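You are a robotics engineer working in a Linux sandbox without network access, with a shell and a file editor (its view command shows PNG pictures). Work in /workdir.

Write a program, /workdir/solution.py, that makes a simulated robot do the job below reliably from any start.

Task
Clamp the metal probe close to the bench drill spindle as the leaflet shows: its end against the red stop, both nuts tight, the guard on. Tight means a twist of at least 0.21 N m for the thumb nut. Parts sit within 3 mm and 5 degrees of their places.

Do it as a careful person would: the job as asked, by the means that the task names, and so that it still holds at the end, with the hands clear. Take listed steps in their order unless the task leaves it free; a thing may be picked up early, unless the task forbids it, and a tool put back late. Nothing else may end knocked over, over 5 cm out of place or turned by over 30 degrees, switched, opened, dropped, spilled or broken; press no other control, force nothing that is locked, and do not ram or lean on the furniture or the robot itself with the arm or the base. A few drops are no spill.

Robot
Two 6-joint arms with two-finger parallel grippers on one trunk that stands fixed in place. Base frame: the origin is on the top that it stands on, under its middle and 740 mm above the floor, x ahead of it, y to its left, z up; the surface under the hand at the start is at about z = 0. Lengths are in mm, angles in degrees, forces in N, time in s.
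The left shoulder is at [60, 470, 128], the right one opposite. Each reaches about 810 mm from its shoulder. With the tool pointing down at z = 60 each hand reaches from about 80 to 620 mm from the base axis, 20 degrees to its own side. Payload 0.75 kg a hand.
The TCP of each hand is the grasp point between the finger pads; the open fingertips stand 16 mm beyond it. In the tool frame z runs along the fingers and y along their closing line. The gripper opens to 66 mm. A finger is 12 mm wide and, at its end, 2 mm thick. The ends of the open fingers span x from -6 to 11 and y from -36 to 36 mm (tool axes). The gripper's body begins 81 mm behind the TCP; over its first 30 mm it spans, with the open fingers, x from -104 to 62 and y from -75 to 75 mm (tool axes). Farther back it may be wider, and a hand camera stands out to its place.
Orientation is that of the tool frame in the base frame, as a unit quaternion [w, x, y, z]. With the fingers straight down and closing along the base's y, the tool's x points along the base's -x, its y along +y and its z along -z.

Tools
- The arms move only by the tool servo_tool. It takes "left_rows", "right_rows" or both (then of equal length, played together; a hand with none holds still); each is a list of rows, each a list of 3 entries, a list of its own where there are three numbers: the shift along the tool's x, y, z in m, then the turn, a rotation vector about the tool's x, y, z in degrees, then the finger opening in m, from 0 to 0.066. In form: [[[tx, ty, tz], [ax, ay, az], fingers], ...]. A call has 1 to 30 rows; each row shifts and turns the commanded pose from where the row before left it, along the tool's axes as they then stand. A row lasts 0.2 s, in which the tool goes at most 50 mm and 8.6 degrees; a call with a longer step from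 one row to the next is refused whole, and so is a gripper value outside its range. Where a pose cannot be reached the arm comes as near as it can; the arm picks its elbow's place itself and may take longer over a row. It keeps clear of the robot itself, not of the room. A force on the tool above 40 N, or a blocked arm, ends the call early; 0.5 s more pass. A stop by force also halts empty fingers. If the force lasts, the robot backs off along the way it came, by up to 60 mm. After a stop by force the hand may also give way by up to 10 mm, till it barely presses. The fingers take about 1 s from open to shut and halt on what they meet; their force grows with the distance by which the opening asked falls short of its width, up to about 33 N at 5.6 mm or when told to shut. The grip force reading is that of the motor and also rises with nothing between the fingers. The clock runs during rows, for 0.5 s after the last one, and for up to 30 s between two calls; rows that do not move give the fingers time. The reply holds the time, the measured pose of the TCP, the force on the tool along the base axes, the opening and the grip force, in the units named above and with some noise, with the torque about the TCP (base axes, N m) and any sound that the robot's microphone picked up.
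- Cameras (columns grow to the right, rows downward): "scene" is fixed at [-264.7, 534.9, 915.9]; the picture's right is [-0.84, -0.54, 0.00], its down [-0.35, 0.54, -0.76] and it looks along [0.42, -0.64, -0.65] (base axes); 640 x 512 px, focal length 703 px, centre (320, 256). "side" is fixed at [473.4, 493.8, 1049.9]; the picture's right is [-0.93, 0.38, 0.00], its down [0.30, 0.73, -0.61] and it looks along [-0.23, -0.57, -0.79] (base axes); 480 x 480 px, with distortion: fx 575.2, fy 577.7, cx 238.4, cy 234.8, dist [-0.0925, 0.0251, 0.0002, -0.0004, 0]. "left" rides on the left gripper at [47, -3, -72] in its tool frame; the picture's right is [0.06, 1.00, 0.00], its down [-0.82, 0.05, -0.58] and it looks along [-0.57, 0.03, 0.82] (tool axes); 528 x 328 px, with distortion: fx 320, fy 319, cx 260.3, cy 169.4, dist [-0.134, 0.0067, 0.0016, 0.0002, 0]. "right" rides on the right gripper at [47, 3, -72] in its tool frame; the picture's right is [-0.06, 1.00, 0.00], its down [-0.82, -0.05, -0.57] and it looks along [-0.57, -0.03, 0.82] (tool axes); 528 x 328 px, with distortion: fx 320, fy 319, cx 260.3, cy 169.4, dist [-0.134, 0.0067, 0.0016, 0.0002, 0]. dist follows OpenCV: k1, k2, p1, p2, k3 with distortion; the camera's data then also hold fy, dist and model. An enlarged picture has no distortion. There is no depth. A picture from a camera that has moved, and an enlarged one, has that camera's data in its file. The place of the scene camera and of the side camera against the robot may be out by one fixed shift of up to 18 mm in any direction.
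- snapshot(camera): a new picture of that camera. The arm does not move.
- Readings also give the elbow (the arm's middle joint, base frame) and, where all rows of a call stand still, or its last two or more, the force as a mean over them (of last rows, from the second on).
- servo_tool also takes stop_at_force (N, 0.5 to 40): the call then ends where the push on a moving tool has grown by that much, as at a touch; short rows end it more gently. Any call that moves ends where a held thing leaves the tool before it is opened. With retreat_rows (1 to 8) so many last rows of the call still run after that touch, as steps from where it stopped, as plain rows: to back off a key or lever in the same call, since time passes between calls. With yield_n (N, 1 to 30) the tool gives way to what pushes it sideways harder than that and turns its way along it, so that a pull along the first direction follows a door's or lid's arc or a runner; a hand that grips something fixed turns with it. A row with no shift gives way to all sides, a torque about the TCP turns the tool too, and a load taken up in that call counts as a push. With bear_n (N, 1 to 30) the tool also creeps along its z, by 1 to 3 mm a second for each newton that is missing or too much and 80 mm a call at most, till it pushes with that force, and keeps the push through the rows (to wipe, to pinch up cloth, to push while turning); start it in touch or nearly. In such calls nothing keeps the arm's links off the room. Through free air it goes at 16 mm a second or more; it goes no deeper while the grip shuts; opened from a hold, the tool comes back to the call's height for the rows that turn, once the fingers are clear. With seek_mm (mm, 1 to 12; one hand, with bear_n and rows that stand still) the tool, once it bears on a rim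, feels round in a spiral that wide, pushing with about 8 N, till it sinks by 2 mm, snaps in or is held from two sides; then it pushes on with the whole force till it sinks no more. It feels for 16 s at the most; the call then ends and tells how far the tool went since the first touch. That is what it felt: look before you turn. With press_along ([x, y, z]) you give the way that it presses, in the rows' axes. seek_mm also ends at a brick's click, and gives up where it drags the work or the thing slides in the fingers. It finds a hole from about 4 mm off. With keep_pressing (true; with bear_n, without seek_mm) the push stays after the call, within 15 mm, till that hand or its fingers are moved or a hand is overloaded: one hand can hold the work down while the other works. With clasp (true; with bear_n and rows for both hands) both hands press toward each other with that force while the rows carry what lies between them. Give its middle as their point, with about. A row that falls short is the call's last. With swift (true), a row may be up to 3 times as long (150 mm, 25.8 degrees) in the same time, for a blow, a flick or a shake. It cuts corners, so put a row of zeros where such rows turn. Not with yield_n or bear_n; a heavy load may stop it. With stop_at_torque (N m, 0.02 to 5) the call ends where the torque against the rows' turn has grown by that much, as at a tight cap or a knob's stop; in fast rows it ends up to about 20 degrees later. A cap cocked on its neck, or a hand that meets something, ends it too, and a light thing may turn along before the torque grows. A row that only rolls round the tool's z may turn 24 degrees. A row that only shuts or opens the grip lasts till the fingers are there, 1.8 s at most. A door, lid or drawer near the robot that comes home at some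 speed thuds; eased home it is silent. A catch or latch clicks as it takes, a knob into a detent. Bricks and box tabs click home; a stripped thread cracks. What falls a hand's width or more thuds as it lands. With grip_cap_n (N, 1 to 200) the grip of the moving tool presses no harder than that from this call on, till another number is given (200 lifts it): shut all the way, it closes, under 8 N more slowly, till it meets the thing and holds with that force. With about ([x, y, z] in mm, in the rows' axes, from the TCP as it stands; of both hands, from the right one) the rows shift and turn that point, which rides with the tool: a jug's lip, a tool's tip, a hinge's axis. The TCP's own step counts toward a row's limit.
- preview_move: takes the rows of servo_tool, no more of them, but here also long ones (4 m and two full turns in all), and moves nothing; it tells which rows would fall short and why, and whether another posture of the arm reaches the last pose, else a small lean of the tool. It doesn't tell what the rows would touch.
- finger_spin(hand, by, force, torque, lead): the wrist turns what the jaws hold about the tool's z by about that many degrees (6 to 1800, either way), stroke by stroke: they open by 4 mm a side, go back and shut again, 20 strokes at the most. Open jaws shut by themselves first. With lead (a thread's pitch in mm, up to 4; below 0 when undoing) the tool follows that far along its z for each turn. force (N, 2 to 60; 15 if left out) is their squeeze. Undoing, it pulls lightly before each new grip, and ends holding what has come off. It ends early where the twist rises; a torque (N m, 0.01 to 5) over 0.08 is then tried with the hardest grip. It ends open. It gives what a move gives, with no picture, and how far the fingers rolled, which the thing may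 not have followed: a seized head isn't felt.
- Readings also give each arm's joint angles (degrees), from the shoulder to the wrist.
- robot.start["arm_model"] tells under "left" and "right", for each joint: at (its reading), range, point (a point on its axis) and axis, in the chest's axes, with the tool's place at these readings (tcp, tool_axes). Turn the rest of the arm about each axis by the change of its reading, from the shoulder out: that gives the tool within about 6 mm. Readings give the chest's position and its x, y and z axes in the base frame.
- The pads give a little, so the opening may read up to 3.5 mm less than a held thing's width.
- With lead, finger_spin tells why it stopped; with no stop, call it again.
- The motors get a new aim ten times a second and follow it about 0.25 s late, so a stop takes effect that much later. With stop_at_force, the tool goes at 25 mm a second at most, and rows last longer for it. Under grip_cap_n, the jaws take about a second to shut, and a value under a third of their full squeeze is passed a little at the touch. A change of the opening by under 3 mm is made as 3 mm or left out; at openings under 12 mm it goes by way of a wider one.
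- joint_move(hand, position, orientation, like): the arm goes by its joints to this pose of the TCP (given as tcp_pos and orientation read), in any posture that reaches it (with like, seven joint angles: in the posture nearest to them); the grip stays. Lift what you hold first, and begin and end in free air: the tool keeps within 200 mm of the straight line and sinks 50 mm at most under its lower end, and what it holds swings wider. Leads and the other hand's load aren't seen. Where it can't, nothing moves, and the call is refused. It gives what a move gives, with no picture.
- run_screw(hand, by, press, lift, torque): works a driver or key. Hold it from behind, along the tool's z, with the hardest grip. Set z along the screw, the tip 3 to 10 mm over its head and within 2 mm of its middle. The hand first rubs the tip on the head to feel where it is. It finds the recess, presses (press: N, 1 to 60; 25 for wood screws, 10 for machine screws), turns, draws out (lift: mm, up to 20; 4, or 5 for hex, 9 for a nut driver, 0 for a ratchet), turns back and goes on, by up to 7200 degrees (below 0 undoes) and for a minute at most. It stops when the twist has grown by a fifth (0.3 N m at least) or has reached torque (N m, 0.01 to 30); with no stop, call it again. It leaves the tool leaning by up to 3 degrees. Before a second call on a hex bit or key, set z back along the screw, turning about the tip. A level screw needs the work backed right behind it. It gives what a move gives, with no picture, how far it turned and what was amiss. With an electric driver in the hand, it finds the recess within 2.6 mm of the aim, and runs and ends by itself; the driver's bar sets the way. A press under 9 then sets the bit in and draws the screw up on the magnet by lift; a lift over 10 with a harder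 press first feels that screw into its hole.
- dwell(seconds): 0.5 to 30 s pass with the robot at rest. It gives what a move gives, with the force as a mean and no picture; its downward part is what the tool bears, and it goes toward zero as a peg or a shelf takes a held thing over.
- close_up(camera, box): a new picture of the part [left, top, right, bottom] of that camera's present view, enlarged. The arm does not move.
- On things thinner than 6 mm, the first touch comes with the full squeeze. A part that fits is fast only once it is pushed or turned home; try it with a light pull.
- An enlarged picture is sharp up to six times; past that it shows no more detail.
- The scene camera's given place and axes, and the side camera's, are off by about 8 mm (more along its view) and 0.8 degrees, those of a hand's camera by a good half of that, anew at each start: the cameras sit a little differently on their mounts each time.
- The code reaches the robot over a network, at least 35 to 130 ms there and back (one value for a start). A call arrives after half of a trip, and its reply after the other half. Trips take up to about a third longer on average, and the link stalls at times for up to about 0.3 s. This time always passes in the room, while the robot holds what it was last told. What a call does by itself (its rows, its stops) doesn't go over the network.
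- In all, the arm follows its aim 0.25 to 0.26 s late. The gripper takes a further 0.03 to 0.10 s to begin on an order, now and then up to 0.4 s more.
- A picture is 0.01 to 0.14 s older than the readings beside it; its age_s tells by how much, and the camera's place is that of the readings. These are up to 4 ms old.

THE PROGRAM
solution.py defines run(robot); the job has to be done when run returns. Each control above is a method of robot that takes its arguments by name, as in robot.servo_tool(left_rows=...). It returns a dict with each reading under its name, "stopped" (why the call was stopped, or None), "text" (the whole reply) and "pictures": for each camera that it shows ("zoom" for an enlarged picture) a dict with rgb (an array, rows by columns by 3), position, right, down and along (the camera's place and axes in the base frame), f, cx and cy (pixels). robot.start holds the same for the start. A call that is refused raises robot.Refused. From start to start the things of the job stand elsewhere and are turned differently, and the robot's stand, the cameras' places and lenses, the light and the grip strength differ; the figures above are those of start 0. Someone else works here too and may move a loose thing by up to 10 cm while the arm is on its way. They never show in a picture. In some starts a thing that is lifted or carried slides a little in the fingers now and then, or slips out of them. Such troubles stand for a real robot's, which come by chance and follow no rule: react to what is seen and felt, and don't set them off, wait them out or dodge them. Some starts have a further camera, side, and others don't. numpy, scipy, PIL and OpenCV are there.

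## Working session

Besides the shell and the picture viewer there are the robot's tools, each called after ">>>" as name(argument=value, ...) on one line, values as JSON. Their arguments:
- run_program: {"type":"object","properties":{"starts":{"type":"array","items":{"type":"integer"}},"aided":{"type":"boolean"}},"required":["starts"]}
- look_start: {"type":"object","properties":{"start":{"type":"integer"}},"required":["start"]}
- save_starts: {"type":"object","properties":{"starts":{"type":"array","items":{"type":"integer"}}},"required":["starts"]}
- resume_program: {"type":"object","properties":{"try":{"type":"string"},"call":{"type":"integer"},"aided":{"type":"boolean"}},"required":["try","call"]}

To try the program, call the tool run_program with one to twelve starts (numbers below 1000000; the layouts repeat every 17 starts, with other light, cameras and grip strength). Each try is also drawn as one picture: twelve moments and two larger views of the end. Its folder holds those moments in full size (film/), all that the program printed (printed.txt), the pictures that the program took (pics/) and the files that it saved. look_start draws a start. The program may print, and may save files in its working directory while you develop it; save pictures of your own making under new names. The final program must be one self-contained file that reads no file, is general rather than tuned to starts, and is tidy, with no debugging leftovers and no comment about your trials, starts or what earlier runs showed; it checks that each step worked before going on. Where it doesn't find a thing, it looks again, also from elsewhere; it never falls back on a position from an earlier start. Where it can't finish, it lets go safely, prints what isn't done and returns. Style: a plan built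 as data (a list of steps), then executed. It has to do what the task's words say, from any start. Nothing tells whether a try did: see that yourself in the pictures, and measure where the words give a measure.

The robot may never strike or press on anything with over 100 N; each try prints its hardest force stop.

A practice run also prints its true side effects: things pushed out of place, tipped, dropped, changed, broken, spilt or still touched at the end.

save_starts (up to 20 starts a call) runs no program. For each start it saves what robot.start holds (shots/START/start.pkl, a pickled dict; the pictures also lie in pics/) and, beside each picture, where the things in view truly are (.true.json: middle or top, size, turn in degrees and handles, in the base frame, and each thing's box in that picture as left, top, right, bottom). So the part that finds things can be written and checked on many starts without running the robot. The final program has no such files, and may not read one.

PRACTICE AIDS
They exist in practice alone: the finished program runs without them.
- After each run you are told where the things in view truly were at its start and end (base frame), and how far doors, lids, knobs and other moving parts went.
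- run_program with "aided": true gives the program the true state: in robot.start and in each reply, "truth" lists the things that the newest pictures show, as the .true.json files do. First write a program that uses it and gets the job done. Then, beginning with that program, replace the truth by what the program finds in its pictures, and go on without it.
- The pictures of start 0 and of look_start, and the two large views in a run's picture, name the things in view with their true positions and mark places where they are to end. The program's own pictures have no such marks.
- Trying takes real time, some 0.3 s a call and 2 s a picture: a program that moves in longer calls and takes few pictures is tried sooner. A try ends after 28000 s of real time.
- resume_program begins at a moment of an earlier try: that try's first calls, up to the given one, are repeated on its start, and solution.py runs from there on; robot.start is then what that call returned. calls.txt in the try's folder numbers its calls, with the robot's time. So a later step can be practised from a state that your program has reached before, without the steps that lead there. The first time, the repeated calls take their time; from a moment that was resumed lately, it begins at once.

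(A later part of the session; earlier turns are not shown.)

```bash
cd /workdir; cat src/35_kinds.py src/40_view.py
```

```text
class Pinch(NamedTuple):
    """Where fingers can close on a part, along which way, on what width, and how far their tips go beyond.

    Fingers that come askew, swivelled about the upright or rolled sideways so far, square the part up as they close.
    No corner of a tip may come farther under the point than there is room for.
    """
    point: tuple
    closing: np.ndarray
    width: float
    depth: float
    swivel: float = 0.0
    roll: float = 0.0
    room: float = np.inf

    def depth_at(self, lean):
        sine, cosine = np.abs([np.sin(np.radians(lean)), np.cos(np.radians(lean))])
        return min(self.depth, (self.room - 5 * sine) / cosine) if cosine > 0.6 else min(self.depth, self.room)


class Kind:
    """A kind of part: its looks, the ways in which it can lie, and the ways to hold it.

    The first rest is the way it comes, and the first pinch is the best.
    """

    def __init__(self, name, count, shape, colour, rests, symmetries, pinches, painted=None, level=0.0):
        self.name, self.count, self.shape, self.colour, self.level = name, count, shape, colour, level
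        self.symmetries, self.pinches = symmetries, pinches
        self.round = len(symmetries) > 2
        self.painted = shape.points if painted is None else painted
        self.rests = [shift(z=-carry(rest, shape.points)[:, 2].min()) @ rest for rest in rests]
        self.middle = (shape.points.min(axis=0) + shape.points.max(axis=0)) / 2
        self.centre = (self.painted.min(axis=0) + self.painted.max(axis=0)) / 2  # of its coloured body
        self.cloud, self.size = cloud(shape.points, 4.0), np.ptp(shape.points, axis=0).max()

    def alike(self, pose):
        """The poses in which a part looks and serves the same as in this one."""
        return [pose @ symmetry for symmetry in self.symmetries]

    def flipped(self, pose, quarters=False):
        """This pose and the others in which the part's coloured body fills about the same place."""
        long = np.eye(3)[np.ptp(self.painted, axis=0).argmax()]
        flips = [turn(*angle * long) @ turn(*end * np.roll(long, 1))
                 for angle in range(0, 360, 90 if quarters else 180) for end in (0, 180)]
        flips = [UPRIGHT, OVERTURNED] if self.round else flips
        return [pose @ shift(*self.centre) @ flip @ shift(*-self.centre) for flip in flips]

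    def lowest(self, pose):
        return carry(pose, self.shape.points)[:, 2].min()


UPRIGHT, OVERTURNED, ON_SIDE = np.eye(4), turn(x=180), turn(x=90)
TUMBLED = [ON_SIDE, turn(x=-90), OVERTURNED, turn(y=90), turn(y=-90)]
ROUND = [turn(z=angle) for angle in range(0, 360, 15)]

CRADLE = Kind('cradle', 2, cradle_shape(), 'black', [UPRIGHT, *TUMBLED], [UPRIGHT],
              [Pinch((-3, 0, 12), EY, 28, 5, 30), Pinch((-3, 0, 12), EZ, 24, 5, 30)])
STRAP = Kind('strap', 2, strap_shape(), 'grey', [turn(y=1.9), *TUMBLED], [UPRIGHT],
             [Pinch((-2.7, 0, 5), EY, 20, 4, 36, room=4.2), Pinch((-2.5, 0, 5), EX, 61, 4, room=4.0),
              Pinch((-2.7, 0, 5), EZ, 10, 3, 30)])
COLLAR = Kind('collar', 2, collar_shape(), 'black', [UPRIGHT, ON_SIDE], ROUND,
              [Pinch((0, 0, 4.5), EY, 19, 4, room=3.3)])
NUT = Kind('thumb nut', 2, nut_shape(), 'yellow', [UPRIGHT, ON_SIDE, OVERTURNED], ROUND,
           [Pinch((0, 0, 13), EY, 29.6, 4), Pinch((0, 0, 13), EY, 29.6, 1)])
STOP = Kind('end stop', 1, stop_shape(), 'red', [UPRIGHT, ON_SIDE, OVERTURNED], ROUND, [Pinch((0, 0, 20), EY, 22, 5)])
GUARD = Kind('guard', 1, guard_shape(), 'yellow', [UPRIGHT, turn(y=98)], [UPRIGHT, turn(z=180)],
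             [Pinch((0, 0, 7), EY, 62, 2), Pinch((0, 0, 40), EX, 2.6, 8, 44), Pinch((0, 0, 48), EX, 2.6, 6, 44, 34)],
             painted=corners((-8, -31, 0), (8, 31, 13.6)))
PROBE = Kind('probe', 1, probe_shape(), 'grey', [ON_SIDE], [UPRIGHT, turn(y=180)],
             [Pinch((0, 0, 14), EX, 3.5, 9), Pinch((0, 0, 14), EX, 3.5, 0.8)], level=24.5)
KINDS = [CRADLE, STRAP, COLLAR, NUT, STOP, GUARD, PROBE]


# --------------------------------------------------------------------------- seeing


def white_balance(rgb):
    """The gains that turn the palest things in a picture, which are paper and bare metal, a slightly warm grey."""
    pixels = cv2.GaussianBlur(np.asarray(rgb, np.float32), (0, 0), 2).reshape(-1, 3)
    pixels = pixels[pixels.max(axis=1) < 245]
    pale = np.log(pixels[pixels[:, 2] >= np.percentile(pixels[:, 2], 90)] + 1)
    return np.exp((0.05, 0.01, -0.06) - np.median(pale - pale.mean(axis=1, keepdims=True), axis=0))


class View:
    """A picture with its lens, its camera's pose, and the bodies that stand in its way."""

    def __init__(self, picture, pose, blockers=()):
        self.picture = picture
        self.rgb = np.asarray(picture['rgb'], np.float32)
        self.smooth = cv2.GaussianBlur(self.rgb, (0, 0), 0.7)
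        self.size = np.array(self.rgb.shape[1::-1])
        self.focal = np.array([picture['f'], picture.get('fy', picture['f'])], float)
        self.centre = np.array([picture['cx'], picture['cy']], float) - 0.5
        self.dist = np.array(picture.get('dist', np.zeros(5)), float)
        self.pose = pose
        self.blockers = list(blockers)

    @property
    def eye(self):
        return self.pose[:3, 3]

    def project(self, points):
        """The pixels of points; what lies far outside the picture stays outside."""
        local = (np.asarray(points, float) - self.eye) @ self.pose[:3, :3]
        depth = np.maximum(local[..., 2], 1e-3)
        x, y = local[..., 0] / depth, local[..., 1] / depth
        r2 = np.minimum(x * x + y * y, 1.8)
        k1, k2, p1, p2, k3 = self.dist
        gain = 1 + r2 * (k1 + r2 * (k2 + r2 * k3))
        bent = np.stack([x * gain + 2 * p1 * x * y + p2 * (r2 + 2 * x * x),
                         y * gain + 2 * p2 * x * y + p1 * (r2 + 2 * y * y)], axis=-1)
        return np.clip(bent, -50, 50) * self.focal + self.centre

    def ground(self, pixels, height):
        """Where the rays through pixels meet the level of this height; rays that rise end far off."""
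        bent = (np.asarray(pixels, float) - self.centre) / self.focal
        flat = cv2.undistortPoints(bent.reshape(-1, 1, 2), np.eye(3), self.dist).reshape(bent.shape)
        rays = flat @ self.pose[:3, :2].T + self.pose[:3, 2]
        return self.eye + rays * (height - self.eye[2]) / np.minimum(rays[..., 2:], -0.02)

    def grid(self, step):
        return np.stack(np.meshgrid(*(np.arange(step / 2, n, step) for n in self.size)), axis=-1)

    def colours(self):
        """Masks of the kit's colours, judged against the wood of the bench."""
        r, g, b = np.log(self.smooth + 4).transpose(2, 0, 1)
        warm, red, bright = r - b, r - g, (r + g + b) / 3
        wood = (warm > 0.5) & (warm < 1.3) & (red > 0.17) & (red < 0.5) & (r > 4.2)
        usual = [np.median(v[wood]) for v in (warm, red, bright)] if wood.mean() > 0.01 else (0.8, 0.27, 4.6)
        warm, red, bright = warm - usual[0], red - usual[1], bright - usual[2]
        return {'black': (bright < -0.85) & (warm < 0.2), 'grey': (warm < -0.4 * usual[0]) & (bright > -0.6),
                'red': red > 0.65, 'yellow': (warm > 0.55) & (red < 0.65)}

    def coolness(self):
        """The view with warm colours dark and all greys bright: so bare metal shows on wood, however it shines."""
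        r, _, b = np.log(self.rgb + 4).transpose(2, 0, 1)
        grey = np.clip(130 * (1.3 - r + b), 0, 255)
        return View({**self.picture, 'rgb': np.dstack([grey] * 3)}, self.pose, self.blockers)

    def crisp(self):
        """The mask of sharp edges, by which a grey thing shows on the grey plate."""
        grey = np.log(self.smooth.mean(axis=2) + 20)
        fine, coarse = (ndimage.gaussian_gradient_magnitude(grey, sigma) for sigma in (0.9, 3.0))
        return fine - coarse > 0.012

    def inside(self, pixels, margin=2.0):
        return np.all((pixels > margin) & (pixels < self.size - 1 - margin), axis=-1)

    def shows(self, points, blockers=()):
        points = np.asarray(points, float)
        return self.inside(self.project(points)) & ~hidden(points, self.eye, [*self.blockers, *blockers], 0.0)

    def sample(self, pixels):
        pixels = np.asarray(pixels, np.float32)
        grid = pixels.reshape(len(pixels), -1, 2)
        colours = cv2.remap(self.smooth, grid, None, cv2.INTER_CUBIC, borderMode=cv2.BORDER_REPLICATE)
        return colours.reshape(*pixels.shape[:-1], 3)


class Edges:
    """The edges that a view shows near those of a shape at a supposed pose."""

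    STEP = 0.5
    CHOICES = 4

    def __init__(self, view, shape, pose, reach, blockers=()):
        self.view = view
        points, along, weight = shape.outline(carry(inv(pose), view.eye))
        keep = view.shows(carry(pose, points), blockers)
        self.points, along, self.weight = points[keep], along[keep], weight[keep]
        if not keep.any():
            return
        placed = carry(pose, self.points)
        self.pixels = view.project(placed)
        self.scale = view.focal[0] / np.linalg.norm(placed - view.eye, axis=1)
        run = view.project(carry(pose, self.points + 0.05 * along)) - self.pixels
        self.weight = self.weight * np.clip(np.linalg.norm(run, axis=1) / (0.03 * self.scale), 0, 1)
        run = unit(run)
        self.normal = run[:, ::-1] * [1, -1]
        span = float(np.clip(reach * np.median(self.scale), 3.0, 70.0))
        offsets = np.arange(-span - 1, span + 1.01, self.STEP)
        rays = self.pixels[:, None] + offsets[None, :, None] * self.normal[:, None]
        profile = sum(view.sample(rays + k * run[:, None]) for k in (-1.5, 0, 1.5)) / 3
        slope = np.linalg.norm(ndimage.gaussian_filter1d(profile, 1.2, axis=1, order=1), axis=2) / self.STEP
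        level = ndimage.gaussian_filter1d(profile.mean(axis=2), 8, axis=1)
        contrast = slope / (level + 40) * view.inside(rays, 0.5)
        middle = slope[:, 1:-1]
        peaks = np.where((middle > slope[:, :-2]) & (middle >= slope[:, 2:]), contrast[:, 1:-1], 0.0)
        near = np.exp(-0.5 * (offsets[1:-1] / span) ** 2)
        best = np.argsort(-peaks * near, axis=1)[:, :self.CHOICES]
        rows = np.arange(len(best))[:, None]
        left, top, right = (slope[rows, best + k] for k in range(3))
        fine = 0.5 * (left - right) / np.minimum(left - 2 * top + right, -1e-6)
        self.offsets = offsets[best + 1] + self.STEP * np.clip(fine, -1, 1)
        strength = np.maximum(peaks[rows, best] - 0.008, 0.0)
        self.strength = strength / (strength + 0.04)

    def position(self, pose):
        """How far across its edge each point has gone at this pose, in pixels."""
        return np.einsum('ij,ij->i', self.view.project(carry(pose, self.points)) - self.pixels, self.normal)

    def match(self, pose, blur):
        """Each point's miss, in pixels, and the trust in it, with so many mm allowed."""
        miss = self.offsets - self.position(pose)[:, None]
        width = np.maximum(blur * self.scale, 0.7)[:, None]
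        trust = self.strength * np.exp(-0.5 * (miss / width) ** 2)
        rows, best = np.arange(len(miss)), trust.argmax(axis=1)
        return miss[rows, best], trust[rows, best] * self.weight


class Fit:
    """A fitted pose, how well the edges bear it out (0 to 1), and what they tell of it."""

    def __init__(self, pose, score=0.0, support=0.0, information=np.zeros((6, 6))):
        self.pose, self.score, self.support, self.information = pose, score, support, information


def fit_shape(shape, views, guess, doubt, reach, blockers=(), start=None):
    """Fit a shape to the edges in the views. Doubt is that of the guess, along and about its axes."""
    doubt = np.asarray(doubt, float)
    prior = np.diag(doubt ** -2.0) if doubt.ndim == 1 else np.linalg.inv(doubt)
    nudges = [twist(0.01 * v) for v in np.eye(6)]
    pose = guess if start is None else start
    reaches = [reach / 2 ** k for k in range(8) if k == 0 or reach / 2 ** k > 0.35]
    for span in [reach, *reaches]:
        found = [Edges(view, shape, pose, 2 * span, blockers) for view in views]
        found = [edges for edges in found if len(edges.points)]
        if not found:
            return Fit(pose)
        slopes = [np.stack([edges.position(pose @ n) / 0.01 for n in nudges], axis=1) for edges in found]
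        for blur in (span, 0.8 * span, 0.6 * span, 0.5 * span):
            information, pull = np.zeros((6, 6)), np.zeros(6)
            for edges, slope in zip(found, slopes):
                miss, trust = edges.match(pose, blur)
                trust = trust / (1.0 + (edges.scale * max(0.25, blur)) ** 2)
                information += slope.T @ (slope * trust[:, None])
                pull += slope.T @ (miss * trust)
            pose = pose @ twist(np.linalg.solve(information + prior, pull - prior @ untwist(inv(guess) @ pose)))
    support = sum(edges.match(pose, 0.3)[1].sum() for edges in found)
    return Fit(pose, support / max(sum(edges.weight.sum() for edges in found), 1e-9), support, information)
```

```bash
cd /workdir; cat src/45_find.py src/80_bench.py
```

```text
# --------------------------------------------------------------------------- finding things

BENCH = np.array([(-20.0, -620.0), (560.0, 215.0)])  # the corners of the part of the bench that is searched
LYING = [4, 4, 1, 1, 1, 8]  # the doubt in the pose of a thing that lies on the bench, in the bench's axes


def in_axes(doubt, axes):
    """The spread that this doubt along and about other axes has in a thing's own; axes: its pose in those."""
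    both = np.kron(np.eye(2), axes[:3, :3])
    return both.T @ np.diag(np.square(doubt)) @ both


def best_fit(shape, views, guesses, doubt, reach, blockers=()):
    fits = [fit_shape(shape, views, guess, in_axes(doubt, guess), reach, blockers) for guess in guesses]
    return max(fits, key=lambda fit: fit.score * fit.support)


def fit_any_way_up(kind, views, guesses, doubt, blockers, quarters=False):
    """The best fit of a part about these poses or flipped over, and whether it is flipped."""
    fits = [(best_fit(kind.shape, views, guesses, doubt, 2.5, blockers), False)]
    for poses in zip(*(kind.flipped(guess, quarters)[1:] for guess in guesses)):
        poses = [laid_flat(kind, pose) for pose in poses if kind.lowest(pose) > -6]
        fits += [(best_fit(kind.shape, views, poses, doubt, 2.5, blockers), True)] if poses else []
    return max(fits, key=lambda item: item[0].support * (1 - 0.2 / max(item[0].score, 0.2)) * (1 if item[1] else 1.06))


def match_outline(signs, inside, rim):
    """The best score (up to 2) and place of a patch that is of the colour inside and not on its rim."""
    kernel = (inside / max(inside.sum(), 1) - rim / max(rim.sum(), 1)).astype(np.float32)
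    scores = cv2.filter2D(signs, -1, kernel, borderType=cv2.BORDER_CONSTANT)
    row, column = np.unravel_index(scores.argmax(), scores.shape)
    return float(scores[row, column]), row, column


def find_plate(view):
    """The plate's fit in a view, with no idea of where it stands."""
    step = 4.0
    xs, ys = (np.arange(low, high, step) for low, high in BENCH.T)
    points = np.stack([*np.meshgrid(xs, ys, indexing='ij'), np.full((len(xs), len(ys)), PLATE_HEIGHT)], axis=-1)
    columns, rows = np.clip(view.project(points).round().astype(int), 0, view.size - 1).transpose(2, 0, 1)
    seen = view.shows(points.reshape(-1, 3)).reshape(rows.shape)
    signs = (seen * np.where(view.colours['grey'][rows, columns], 1, -1)).astype(np.float32)
    patch = np.stack(np.meshgrid(*[np.arange(-180, 181, step)] * 2, indexing='ij'), axis=-1)
    found = []
    for yaw in range(-90, 90, 3):
        out = (np.abs(patch @ turn(z=yaw)[:2, :2]) - PLATE_HALF).max(axis=-1)
        found.append((*match_outline(signs, out < 0, (out > 0) & (out < 20)), yaw))
    _, i, j, yaw = max(found)
    guesses = [shift(xs[i], ys[j], PLATE_HEIGHT) @ turn(z=yaw + flip) for flip in (0, 180)]
    return max((best_fit(PLATE, [view], guesses, [25, 25, 20, 5, 5, 6], reach) for reach in (12, 6)),
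               key=lambda fit: fit.support)


def open_pixels(view, blockers, level=1.0, margin=1.0, within=None):
    """The mask of the pixels that show this level, in the searched part of the bench or within the plate at a pose."""
    points = view.ground(view.grid(4), level)
    if within is None:
        free = np.all((points[..., :2] > BENCH[0]) & (points[..., :2] < BENCH[1]), axis=-1)
    else:
        free = np.all(np.abs(carry(inv(within), points)[..., :2]) < PLATE_HALF - margin, axis=-1)
    free &= ~hidden(points.reshape(-1, 3), view.eye, [*view.blockers, *blockers], margin).reshape(free.shape)
    return cv2.resize(free.astype(np.uint8), tuple(view.size), interpolation=cv2.INTER_NEAREST) > 0


def silhouette(view, kind, pose):
    """The outline of a part's coloured body, in pixels."""
    return cv2.convexHull(view.project(carry(pose, kind.painted)).astype(np.float32))[:, 0]


def poses_for_blob(view, kind, signs, box, centre):
    """The poses in which a part of this kind would best fill a blob: score, pose, whether it is the usual."""
    left, top, width, height = box
    out = []
    for number, rest in enumerate(kind.rests):
        rest = raised(rest, kind.level)
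        middle = carry(rest, kind.painted).mean(axis=0)
        place = view.ground(centre, middle[2])
        spans = np.sort(np.ptp(carry(rest, kind.painted), axis=0)[:2])
        turns = [0] if kind.round and abs(rest[2, 2]) > 0.9 else np.arange(0, 180, min(12, 70 * spans[0] / spans[1]))
        found = []
        for yaw in turns:
            pose = shift(*place) @ turn(z=yaw) @ shift(*-middle) @ rest
            outline = silhouette(view, kind, pose) - centre
            if not 0.25 < width * height / max(np.prod(np.ptp(outline, axis=0)), 1) < 12:
                continue
            half = int(np.abs(outline).max()) + 5
            inside = np.zeros((2 * half + 1,) * 2, np.uint8)
            cv2.fillConvexPoly(inside, np.int32((outline + half) * 16), 1, shift=4)
            inside = cv2.erode(inside, np.ones((2, 2), np.uint8)) if inside.sum() > 150 * 9 else inside
            rim = cv2.dilate(inside, np.ones((7, 7), np.uint8)) - inside
            x, y = max(left - 8, 0), max(top - 8, 0)
            score, row, column = match_outline(signs[y:top + height + 8, x:left + width + 8], inside, rim)
            found.append((score, shift(*view.ground((x + column, y + row), middle[2]) - place) @ pose))
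        if found:
            out.append((*max(found, key=lambda item: item[0]), number == 0))
    return out


def find_parts(view, kinds, blockers):
    """All that look like parts of these kinds, lying on the bench, as (merit, kind, pose)."""
    free = open_pixels(view, blockers)
    out = []
    for kind in kinds:
        mask = view.colours[kind.colour] & free
        signs = (free * np.where(mask, 1, -1)).astype(np.float32)
        _, _, boxes, centres = cv2.connectedComponentsWithStats(
            cv2.morphologyEx(mask.astype(np.uint8), cv2.MORPH_CLOSE, np.ones((3, 3), np.uint8)))
        for box, centre in zip(boxes[1:], centres[1:]):
            matches = poses_for_blob(view, kind, signs, box[:4], centre) if box[4] > 40 else []
            top = max([match[0] for match in matches], default=0.0)
            options = []
            for likeness, guess, usual in matches:
                if likeness > max(1.15, top - 0.2):
                    flips = (0,) if kind.round and abs(guess[2, 2]) > 0.9 else (0, 180)
                    guesses = [spun(guess, kind.centre, angle) for angle in flips]
                    fit = best_fit(kind.shape, [view], guesses, LYING, 3.0, blockers)
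                    options.append((likeness * fit.score * (1.15 if usual else 1.0), kind, laid_flat(kind, fit.pose)))
            out += sorted(options, key=lambda option: -option[0])[:1]
    return sorted(out, key=lambda option: -option[0])


def patches(view, kind, mask):
    """The outlines, in pixels, of the patches in a mask that are about as large as a part; the largest first."""
    _, labels = cv2.connectedComponents(cv2.dilate(mask.astype(np.uint8), np.ones((9, 9), np.uint8)))
    small, middle, large = np.sort(np.ptp(kind.painted, axis=0))
    out = []
    for number in np.flatnonzero(np.bincount(labels[mask], minlength=1) > 60):
        outline = cv2.convexHull(np.argwhere(mask & (labels == number))[:, ::-1].astype(np.float32))[:, 0]
        on_bench = view.ground(outline, PLATE_HEIGHT)[:, :2].astype(np.float32)
        length, area = 2 * cv2.minEnclosingCircle(on_bench)[1], cv2.contourArea(cv2.convexHull(on_bench))
        if 0.35 * large < length < 2 * large + 15 and 0.4 * small * middle < area < 4 * (middle + 5) * (large + 5):
            out.append((area, outline))
    return [outline for _, outline in sorted(out, key=lambda item: -item[0])]


def fit_outlines(kind, views, outlines):
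    """The poses in which a part fills these outlines best, though a little of it be hidden.

    They are the best of each way to lie flat and, given two views, the best of all that there are.
    """
    ways, body = ring(20)[:, :2], kind.painted[ConvexHull(kind.painted).vertices]

    def spot(height):
        return np.mean([view.ground(outline.mean(axis=0), height) for view, outline in zip(views, outlines)], axis=0)

    def cost(places, turns):
        points = places[:, None] + np.einsum('nij,kj->nki', turns.as_matrix(), body - kind.centre)
        total = np.minimum(points[..., 2].min(axis=1) + 1, 0) ** 2
        for view, outline in zip(views, outlines):
            over = (view.project(points) @ ways.T).max(axis=1) - (outline @ ways.T).max(axis=0)
            over *= np.linalg.norm(places[0] - view.eye) / view.focal[0]
            total += np.where(over > 0, np.log1p(over ** 2), 2 * np.log1p(over ** 2)).sum(axis=1)
        return total

    flat = []
    for rest in kind.rests:
        places = [spot(level + carry(rest, kind.centre)[2]) for level in (0, PLATE_HEIGHT)]
        poses = np.array([shift(*place + 2.5 * way) @ turn(z=yaw) @ frame(rest[:3, :3], 0 * EZ)
                          for place in places for way in ring(5) for yaw in range(0, 360, 6)])
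        costs = cost(poses[:, :3, 3], Rotation.from_matrix(poses[:, :3, :3]))
        flat.append(poses[costs.argmin()] @ shift(*-kind.centre))
    if len(views) < 2:
        return flat
    rays = [unit(view.ground(outline.mean(axis=0), 0.0) - view.eye) for view, outline in zip(views, outlines)]
    across = [np.eye(3) - np.outer(ray, ray) for ray in rays]
    place = np.linalg.solve(sum(across), sum(a @ view.eye for a, view in zip(across, views)))
    random = np.random.default_rng(0)
    turns = Rotation.from_quat(random.normal(size=(1500, 4)))
    turns = turns[np.argsort(cost(np.tile(place, (len(turns), 1)), turns))[:24]]
    places = np.tile(place, (len(turns), 1))
    for spread in np.geomspace(8, 0.4, 25):
        steps = spread * random.normal(size=(len(turns), 30, 6)) * (np.arange(30) > 0)[:, None]
        parents = np.repeat(np.arange(len(turns)), 30)
        places = places[parents] + 0.5 * steps.reshape(-1, 6)[:, :3]
        turns = Rotation.from_rotvec(steps.reshape(-1, 6)[:, 3:], degrees=True) * turns[parents]
        costs = cost(places, turns).reshape(-1, 30)
        best = 30 * np.arange(len(costs)) + costs.argmin(axis=1)
        places, turns = places[best], turns[best]
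    out = []
    for k in np.argsort(costs.min(axis=1)):
        pose = frame(turns[int(k)].as_matrix(), places[k]) @ shift(*-kind.centre)
        if all(cKDTree(carry(other, body)).query(carry(pose, body))[0].max() > 5 for other in out):
            out.append(pose)
    return out[:3] + flat


def laid_flat(kind, pose):
    """The pose of a part, made exact where it lies about flat on the bench or on the plate."""
    if kind.round and abs(pose[2, 2]) < 0.9:
        pose = pose @ turn(z=-np.degrees(np.arctan2(*pose[2, :2])))
    for level, rest, alike in itertools.product((0, PLATE_HEIGHT), kind.rests, kind.alike(pose)):
        up = alike[:3, :3] @ rest[2, :3]
        flat = turned(pose, kind.centre, untwist(align(up, EZ))[3:])
        if angle_between(up, EZ) < 8.5 and abs(kind.lowest(flat) - level) < 3:
            return raised(flat, level - kind.lowest(flat))
    return pose


def probe_pose(middle, along):
    across = unit(np.cross(EZ, along))
    return frame(np.c_[across, np.cross(unit(along), across), unit(along)], middle)


def probe_slide(views, pose):
    """How far along its axis the probe lies from this pose, told by its ends before a warm ground; or None."""
    steps, slides = np.arange(-30, 30, 0.2), []
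    across = np.r_[-5, np.arange(-2, 2.1, 0.5), 5][:, None] * unit(np.cross(EZ, pose[:3, 2]))
    before = np.repeat([0, 1 / 15], [16, 15])
    for view, side in itertools.product(views, (-1, 1)):
        ridge = carry(pose, side * (PROBE_HALF + steps)[:, None] * EZ) + PROBE_RADIUS * EZ
        cool = view.coolness.sample(view.project(ridge[:, None] + across))[..., 0]
        rod, flanks = cool[:, 1:-1].max(axis=1), cool[:, [0, -1]].max(axis=1)
        fall = ndimage.convolve1d(rod, before - before[::-1])
        fall *= view.shows(ridge) & (ndimage.convolve1d(rod - flanks, before) > 30)
        if fall.max() > 35:
            slides.append(side * steps[fall.argmax()])
    return np.median(slides) if slides else None


def fit_probe(views, guesses, doubt, blockers):
    fit = max((best_fit(PROBE.shape, some, guesses, doubt, 3.0, blockers)
               for some in (views, [view.coolness for view in views])), key=lambda fit: fit.score)
    fit.pose = fit.pose @ shift(z=probe_slide(views, fit.pose) or 0.0)
    return fit


def find_leaflet(views, blockers, behind):
    """The pose of the middle of the leaflet's foot, which stands behind this x; or None."""
    feet = []
    for view in views:
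        pixels = view.grid(4)
        points = view.ground(pixels, 0.0)
        mask = view.colours['grey'][2::4, 2::4] & (points[..., 0] > behind) & (points[..., 1] < BENCH[1, 1] - 200)
        mask &= ~hidden(points.reshape(-1, 3), view.eye, [*view.blockers, *blockers], 6.0).reshape(mask.shape)
        _, labels, boxes, _ = cv2.connectedComponentsWithStats(
            cv2.morphologyEx(mask.astype(np.uint8), cv2.MORPH_OPEN, np.ones((5, 5), np.uint8)))
        feet += [points[labels == k] for k in range(1, len(boxes)) if boxes[k, 4] > 500]
    if not feet:
        return None
    feet = np.vstack(feet)
    near = feet[feet[:, 0] < np.percentile(feet[:, 0], 0.5) + 60]
    middle = near.mean(axis=0)
    depth, yaw = max((np.percentile((near - middle) @ turn(z=yaw)[:3, 0], 1), yaw) for yaw in range(-15, 16))
    return shift(*middle) @ turn(z=yaw) @ shift(depth - 4)


# --------------------------------------------------------------------------- getting to know the bench

LEAFLET = [np.array([(x, y, z) for y in (-350, 178) for x, z in ((0, 0), (135, TALLEST), (150, TALLEST), (15, 0))])]
ARM_FOOT = [cylinder(0, 0, 104, 0, 9), cylinder(0, 0, 66, 0, 80), cylinder(0, 0, 50, 80, 170)]
NEAR_ARM_FOOT = np.vstack([cylinder(0, 0, 106, 0, 10), cylinder(0, 0, 110, 60, 110), cylinder(0, 0, 66, 110, 180)])
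SLAB = [corners((*-PLATE_HALF, -PLATE_HEIGHT), (*PLATE_HALF, 0))]
ON_SLAB = [cylinder(*body) for body in DRILL + PINS + [(*screw, 4, 0, 3) for screw in SCREWS]]
MAST = [cylinder(0, 0, 50, 0, 500)]
PROBE_REST = [corners((-22, -26, z - 8), (22, 2, z + 8)) for z in (-55, 55)] + [corners((-22, -26, -70), (22, -20, 70))]
# Kept out of: the far end of the bench is another job's.
NEIGHBOURS = [corners((375, 100, 0), (430, 280, 130)), corners((480, 130, 0), (640, 280, TALLEST))]


class Bench:
    """Keeps the room up to date from what the arm's camera sees."""

    CLUTTER = 130.0  # the height to keep above while the parts are not yet known
    SURE = 3.0  # the merit of a part that was seen from close by

    def __init__(self, robot):
        self.room = Room()
        self.arm = Arm(robot, 'right', self.room)
        foot = shift(*self.arm.chain.shoulder[:2])
        self.room.fixed['foot'] = Solid(cloud(NEAR_ARM_FOOT, 8), [hull(points) for points in ARM_FOOT], foot)
< truncated lines 271-272 >
... a part has gone astray, and may lie anyhow
        self.dismissed = []  # a kind and a place for each time that a closer look showed no such part there

    @property
    def plate(self):
        return self.room.fixed['plate'].pose

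    def loose(self, kind=None):
        return [part for part in self.room.parts
                if not part.mounted and part is not self.arm.held and kind in (None, part.kind)]

    def on_plate(self, points):
        return np.all(np.abs(carry(inv(self.plate), points)[..., :2]) < PLATE_HALF, axis=-1)

    def bearing(self, point):
        return np.degrees(np.arctan2(*(point - self.arm.chain.shoulder)[1::-1]))

    def spots(self, part):
        """Free places on the bench that the arm reaches with ease, the best first."""
        grid = np.array(list(itertools.product(np.arange(120, 440, 20), np.arange(-480, 40, 20), [0.0])))
        free = cKDTree(self.room.points(part) * [1, 1, 0]).query(grid)[0] - part.kind.size / 2
        far = np.linalg.norm((grid - self.arm.chain.shoulder)[:, :2], axis=1)
        cost = np.abs(far - 330) + np.linalg.norm(grid - part.middle, axis=1) / 2 - 4 * np.minimum(free, 35)
        out = []
        for k in np.argsort(cost):
            if free[k] > 10 and all(np.linalg.norm(grid[k] - spot) > 35 for spot in out):
                out.append(grid[k])
        return out[:12]

    def lift(self, part):
        """How far to lift a part so that it comes clear of any pin that stands in it."""
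        points, body = self.room.points(part, self.room.fixed['foot']), carry(part.pose, part.points)
        points = points[points[:, 2] < PLATE_HEIGHT + STUD_HEIGHT + 1]
        within = points[cKDTree(body[:, :2]).query(points[:, :2])[0] < 3]
        return max(40.0, within[:, 2].max(initial=0) - body[:, 2].min() + 10)

    def missing(self):
        return [kind for kind in KINDS if sum(part.kind is kind for part in self.room.parts) < kind.count]

    # ----- calibration

    def sight_fingers(self):
        """Learn how the camera sits on the hand."""
        arm, calibration = self.arm, self.arm.calibration
        for opening in (25, FULL_OPENING):
            arm.grip(opening)
            shape = finger_shape(arm.width)
            views = [arm.look()]
            views.append(arm.zoom(views[0], carry(arm.pose, shape.edges[:, :3]), 30))
            views = [View(view.picture, calibration.mount) for view in views]
            starts = [shift(*calibration.mount[:3, :3] @ v) for v in itertools.product((-3, 3), (-3, 3), (-8, 0, 8))]
            fit = max((fit_shape(shape, views, np.eye(4), [8, 8, 8, 0.5, 0.5, 0.5], 4, start=start)
                       for start in [np.eye(4), *starts]), key=lambda fit: fit.support)
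            log('fingers', untwist(fit.pose), round(fit.score, 2))  #dev
            if fit.score > 0.6:
                calibration.add(None, calibration.mount, fit)
                calibration.solve(2)

    def sight_plate(self, view, afresh=False):
        """Calibrate the arm further by the plate, if the view shows enough of it."""
        calibration, fixed = self.arm.calibration, self.room.fixed
        if afresh:
            fit = find_plate(view)
        else:
            early = len(calibration.sights) < 7
            doubt, reach = ([10, 10, 10, 3, 3, 3], 8) if early else ([2, 2, 2, 0.7, 0.7, 0.7], 2)
            blockers = self.room.bodies(fixed['plate'], fixed['drill'])
            fit = fit_shape(PLATE, [view], self.plate, doubt, reach, blockers)
            log('  plate', untwist(inv(self.plate) @ fit.pose), round(fit.score, 2), round(fit.support))  #dev
        if fit.score < 0.52 or fit.support < 100:
            return False
        if 'plate' not in fixed:
            calibration.values[18:] = *fit.pose[:2, 3], heading(fit.pose)
            fixed.update(plate=Solid.of(SLAB, step=6), drill=Solid.of(ON_SLAB, step=6))
        calibration.add(self.arm.picture_readings, view.pose, fit)
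        calibration.solve(3 if len(calibration.sights) < 7 else 1)
        fixed['plate'].pose = fixed['drill'].pose = calibration.plate
        return True

    def look_at(self, point, distance, bearing, leans):
        """A view of a point, or None where the arm cannot get one."""
        pose = self.arm.viewpoint(np.asarray(point, float), distance, bearing, leans)
        if pose is None:
            return None
        self.arm.travel(pose)
        return self.arm.look()

    def find_plate(self):
        ahead = self.arm.chain.shoulder * [1, 1, 0]
        for leans, bearing, reach in itertools.product(((0, 15), (15, 30)), (35, 60, 10, -20), (400, 300, 500)):
            view = self.look_at(ahead + reach * turn(z=bearing)[:3, 0], 450, bearing, leans)
            if view is not None and self.sight_plate(view, afresh=True):
                return
        raise Trouble("the drill's plate is nowhere to be seen")

    def survey(self):
        self.sight_fingers()
        self.find_plate()
        behind = carry(self.plate, corners((*-PLATE_HALF, 0), (*PLATE_HALF, 0)))[:, 0].max()
        self.room.fixed['leaflet'] = Solid.of(LEAFLET, shift(behind, self.plate[1, 3]), 14)
        self.room.floor = self.CLUTTER
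        seen = []
        for bearing, lean in ((20, 0), (-10, -25), (-40, 0), (60, -30), (90, 0), (110, 30), (150, 15), (170, 35)):
            view = self.look_at(carry(self.plate, (-5, -20, 0)), 250, heading(self.plate) + bearing, (lean, lean / 2))
            if view is not None:
                self.sight_plate(view) or self.sight_plate(view, afresh=True)
                seen.append((view, self.arm.picture_readings))
        if len(self.arm.calibration.sights) < 6:
            raise Trouble('the plate shows too poorly to calibrate the arm')
        log('calibration', self.arm.calibration.values)  #dev
        for view, readings in seen:
            view.pose = self.arm.calibration.true(readings) @ self.arm.calibration.mount
        leaflet = find_leaflet([view for view, _ in seen], self.room.bodies(self.room.fixed['leaflet']), behind)
        if leaflet is not None:
            self.room.fixed['leaflet'].pose = leaflet @ shift(y=(inv(leaflet) @ self.plate)[1, 3])
        log('leaflet', leaflet is not None and untwist(leaflet))  #dev
        self.room.fixed['neighbours'] = Solid.of(NEIGHBOURS)
        self.search(self.plate[:3, 3], self.missing)
        for probe in self.loose(PROBE):
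            self.room.fixed['rest'] = Solid.of(PROBE_REST, probe.pose, 5)
        self.room.floor = 0.0

    # ----- parts

    def search(self, around, wanted, radii=(np.inf,)):
        """Look the bench over, outward from a point and then from other sides, till no kind is wanted."""
        grid = np.array([(x, y, 0.0) for x, y in itertools.product(*(np.arange(a + 50, b, 50) for a, b in BENCH.T))])
        grid = grid[np.argsort(np.linalg.norm(grid - around, axis=1))]
        grid[self.on_plate(grid), 2] = PLATE_HEIGHT
        fixed = self.room.bodies(*self.room.parts, self.room.fixed['plate'] if self.lost else None)
        grid = grid[[not hidden(point[None], point + 400 * EZ, fixed, 15.0)[0] for point in grid]]
        floor, self.room.floor, self.dismissed = self.room.floor, max(self.room.floor, 60.0), []
        try:
            for radius, aside in itertools.product(radii, (0, 70, -70)):
                left, examined = grid[np.linalg.norm(grid - around, axis=1) < radius], []
                while wanted() and len(left):
                    near = left[np.linalg.norm(left - left[0], axis=1) < 130].mean(axis=0)
                    view = self.look_at(near, 320, self.bearing(left[0]) + aside, (15, 0, 30))
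                    left = left[1:]
                    if view is not None:
                        self.sight_plate(view)
                        self.notice(view)
                        left = left[[not self.in_sight(view, corners(p - (30, 30, 0), p + 30), fixed) for p in left]]
                        self.follow_up(view, [kind for kind in wanted() if aside or kind in self.lost], examined)
        finally:
            self.room.floor = floor

    def find_again(self, part):
        """Look for a part that is no longer where it was, and make sure how it lies."""
        kind = part.kind
        self.lost.add(kind)
        self.room.parts = [other for other in self.room.parts if other is not part]
        known = self.loose(kind)

        def wanted():
            for found in self.loose(kind):
                if found not in known and found.merit < self.SURE:
                    known.append(found)
                    self.make_sure(found)
            return [kind] * (kind in self.missing())

        self.search(part.middle * [1, 1, 0], wanted, (110, np.inf))

    def make_sure(self, part):
        """Look from two sides how a part lies. Forget it if it does not show, and was never seen from close by."""
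        self.room.parts.remove(part)
        verdict = self.examine(part.kind, part.middle)
        if verdict is None or not verdict and (part.merit >= self.SURE or part.kind is PROBE):
            self.room.parts.append(part)

    def refuted(self, kind, point):
        return sum(kind is other and np.linalg.norm((point - place)[:2]) < 20 for other, place in self.dismissed) > 1

    def strays(self, view, kind):
        """The outlines, in pixels, of the patches that look like a part and that nothing known accounts for."""
        room, grey = self.room, kind.colour == 'grey'
        unlike = [part for part in room.parts if part.kind.colour != kind.colour] + [room.fixed.get('rest')]
        colour = cv2.morphologyEx(view.colours[kind.colour].astype(np.uint8), cv2.MORPH_OPEN, np.ones((3, 3))) > 0
        blockers = room.bodies(room.fixed['plate'], *([] if grey else unlike))
        on_plate = open_pixels(view, blockers, PLATE_HEIGHT, 4.0 if grey else 2.0, self.plate)
        on_bench = open_pixels(view, room.bodies(*unlike), 1.0, 2.5)
        return patches(view, kind, on_bench & colour | on_plate & (view.crisp if grey else colour))

    def follow_up(self, view, kinds, examined):
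        """Examine whatever in a view may be a missing part, unless it is at a place that was examined."""
        for kind in kinds:
            for outline in self.strays(view, kind)[:2]:
                point = view.ground(outline.mean(axis=0), PLATE_HEIGHT)
                if (kind in self.missing() and not self.refuted(kind, point)
                        and all(np.linalg.norm(point - other) > 25 for other in examined)):
                    examined.append(point)
                    self.examine(kind, point)

    def examine(self, kind, point):
        """Look from two sides at what may be a part that lies anyhow, and take it in if it is one.

        Tell whether it is, or None where it cannot be seen.
        """
        eyes, views, zooms, outlines = [], [], [], []
        distance = 170 + np.ptp(kind.painted, axis=0).max() / 1.5
        for aside in (-40, 40, 110, -110, 180):
            pose = self.arm.viewpoint(point, distance, self.bearing(point) + aside, (0, 15, -15, 30))
            eye = None if pose is None else carry(pose, self.arm.calibration.mount[:3, 3])
            if len(views) == 2 or eye is None or any(angle_between(eye - point, other - point) < 15 for other in eyes):
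                continue
            eyes.append(eye)
            self.arm.travel(pose)
            view = self.arm.look()
            self.sight_plate(view)
            near = [outline for outline in self.strays(view, kind)
                    if np.linalg.norm(view.ground(outline.mean(axis=0), point[2]) - point) < distance / 5]
            log('  strays', kind.name, point, len(near))  #dev
            if near:
                views.append(view)
                outlines.append(near[0])
                zooms.append(self.arm.zoom(view, view.ground(near[0], point[2])))
        fit = self.fit_stray(kind, views, zooms, outlines) if views else Fit(np.eye(4))
        log('  examined', carry(fit.pose, kind.middle), fit.pose[2, :3], round(fit.score, 2), len(views))  #dev
        if fit.score > 0.48:
            self.room.parts.append(Part(kind, laid_flat(kind, fit.pose), self.SURE, views[-1].eye))
        else:
            self.dismissed.append((kind, point))
        return fit.score > 0.48 if views else None

    def fit_stray(self, kind, views, zooms, outlines):
        guesses, blockers = fit_outlines(kind, views, outlines), self.room.bodies(self.room.fixed.get('rest'))
        if kind is PROBE:
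            guesses = [probe_pose(guess[:3, 3], guess[:3, 2]) for guess in guesses]
            return fit_probe(views, guesses, [5, 5, 5, 4, 4, 4], blockers)
        guesses = [max(kind.flipped(guess), key=lambda pose: pose[2, 2]) for guess in guesses]
        return fit_any_way_up(kind, views + zooms, guesses, [3, 3, 3, 6, 6, 6], blockers, quarters=True)[0]

    @staticmethod
    def in_sight(view, points, blockers):
        return view.shows(points, blockers).all() and np.linalg.norm(points[0] - view.eye) < 480

    def notice(self, view):
        """Bring the loose parts up to date with a view."""
        loose = self.loose()
        kinds = [kind for kind in KINDS if kind in self.missing() or self.loose(kind)]
        found = find_parts(view, kinds, self.room.bodies(*loose, self.room.fixed.get('rest')))
        found = [Part(kind, pose, merit * min(1.2, (350 / np.linalg.norm(pose[:3, 3] - view.eye)) ** 0.5), view.eye)
                 for merit, kind, pose in found if merit > 0.7 and not self.refuted(kind, carry(pose, kind.middle))]
        log('  found', [(p.kind.name, p.middle.round().tolist(), round(tilt(p.pose)), round(p.merit, 2)) for p in found])  #dev
        for part in loose:
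            blockers = self.room.bodies(part, self.room.fixed.get('rest'))
            if (self.in_sight(view, carry(part.pose, part.kind.painted) + 0.5 * EZ, blockers)
                    and not any(new.kind is part.kind and self.overlap(new, part) for new in found)
                    and best_fit(part.kind.shape, [view], [part.pose], LYING, 3.0, blockers).score < 0.35):
                log('  gone', part.kind.name, part.middle)  #dev
                self.room.parts.remove(part)
        for new in found:
            rivals = [part for part in self.loose() if self.overlap(new, part)]
            if all(new.merit > part.merit for part in rivals):
                same = [part for part in rivals if part.kind is new.kind][:1]
                self.room.parts = [part for part in self.room.parts if part in same or part not in rivals]
                if same:
                    same[0].pose, same[0].merit, same[0].seen_from = new.pose, new.merit, view.eye
                else:
                    self.room.parts.append(new)

    @staticmethod
    def overlap(a, b):
        reach = 60 if a.kind is b.kind is PROBE else 15
        gaps = (gap(one.bodies, one.pose, carry(other.pose, other.points)) for one, other in ((a, b), (b, a)))
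        return np.linalg.norm((a.middle - b.middle)[:2]) < reach or min(gaps) < -3
```

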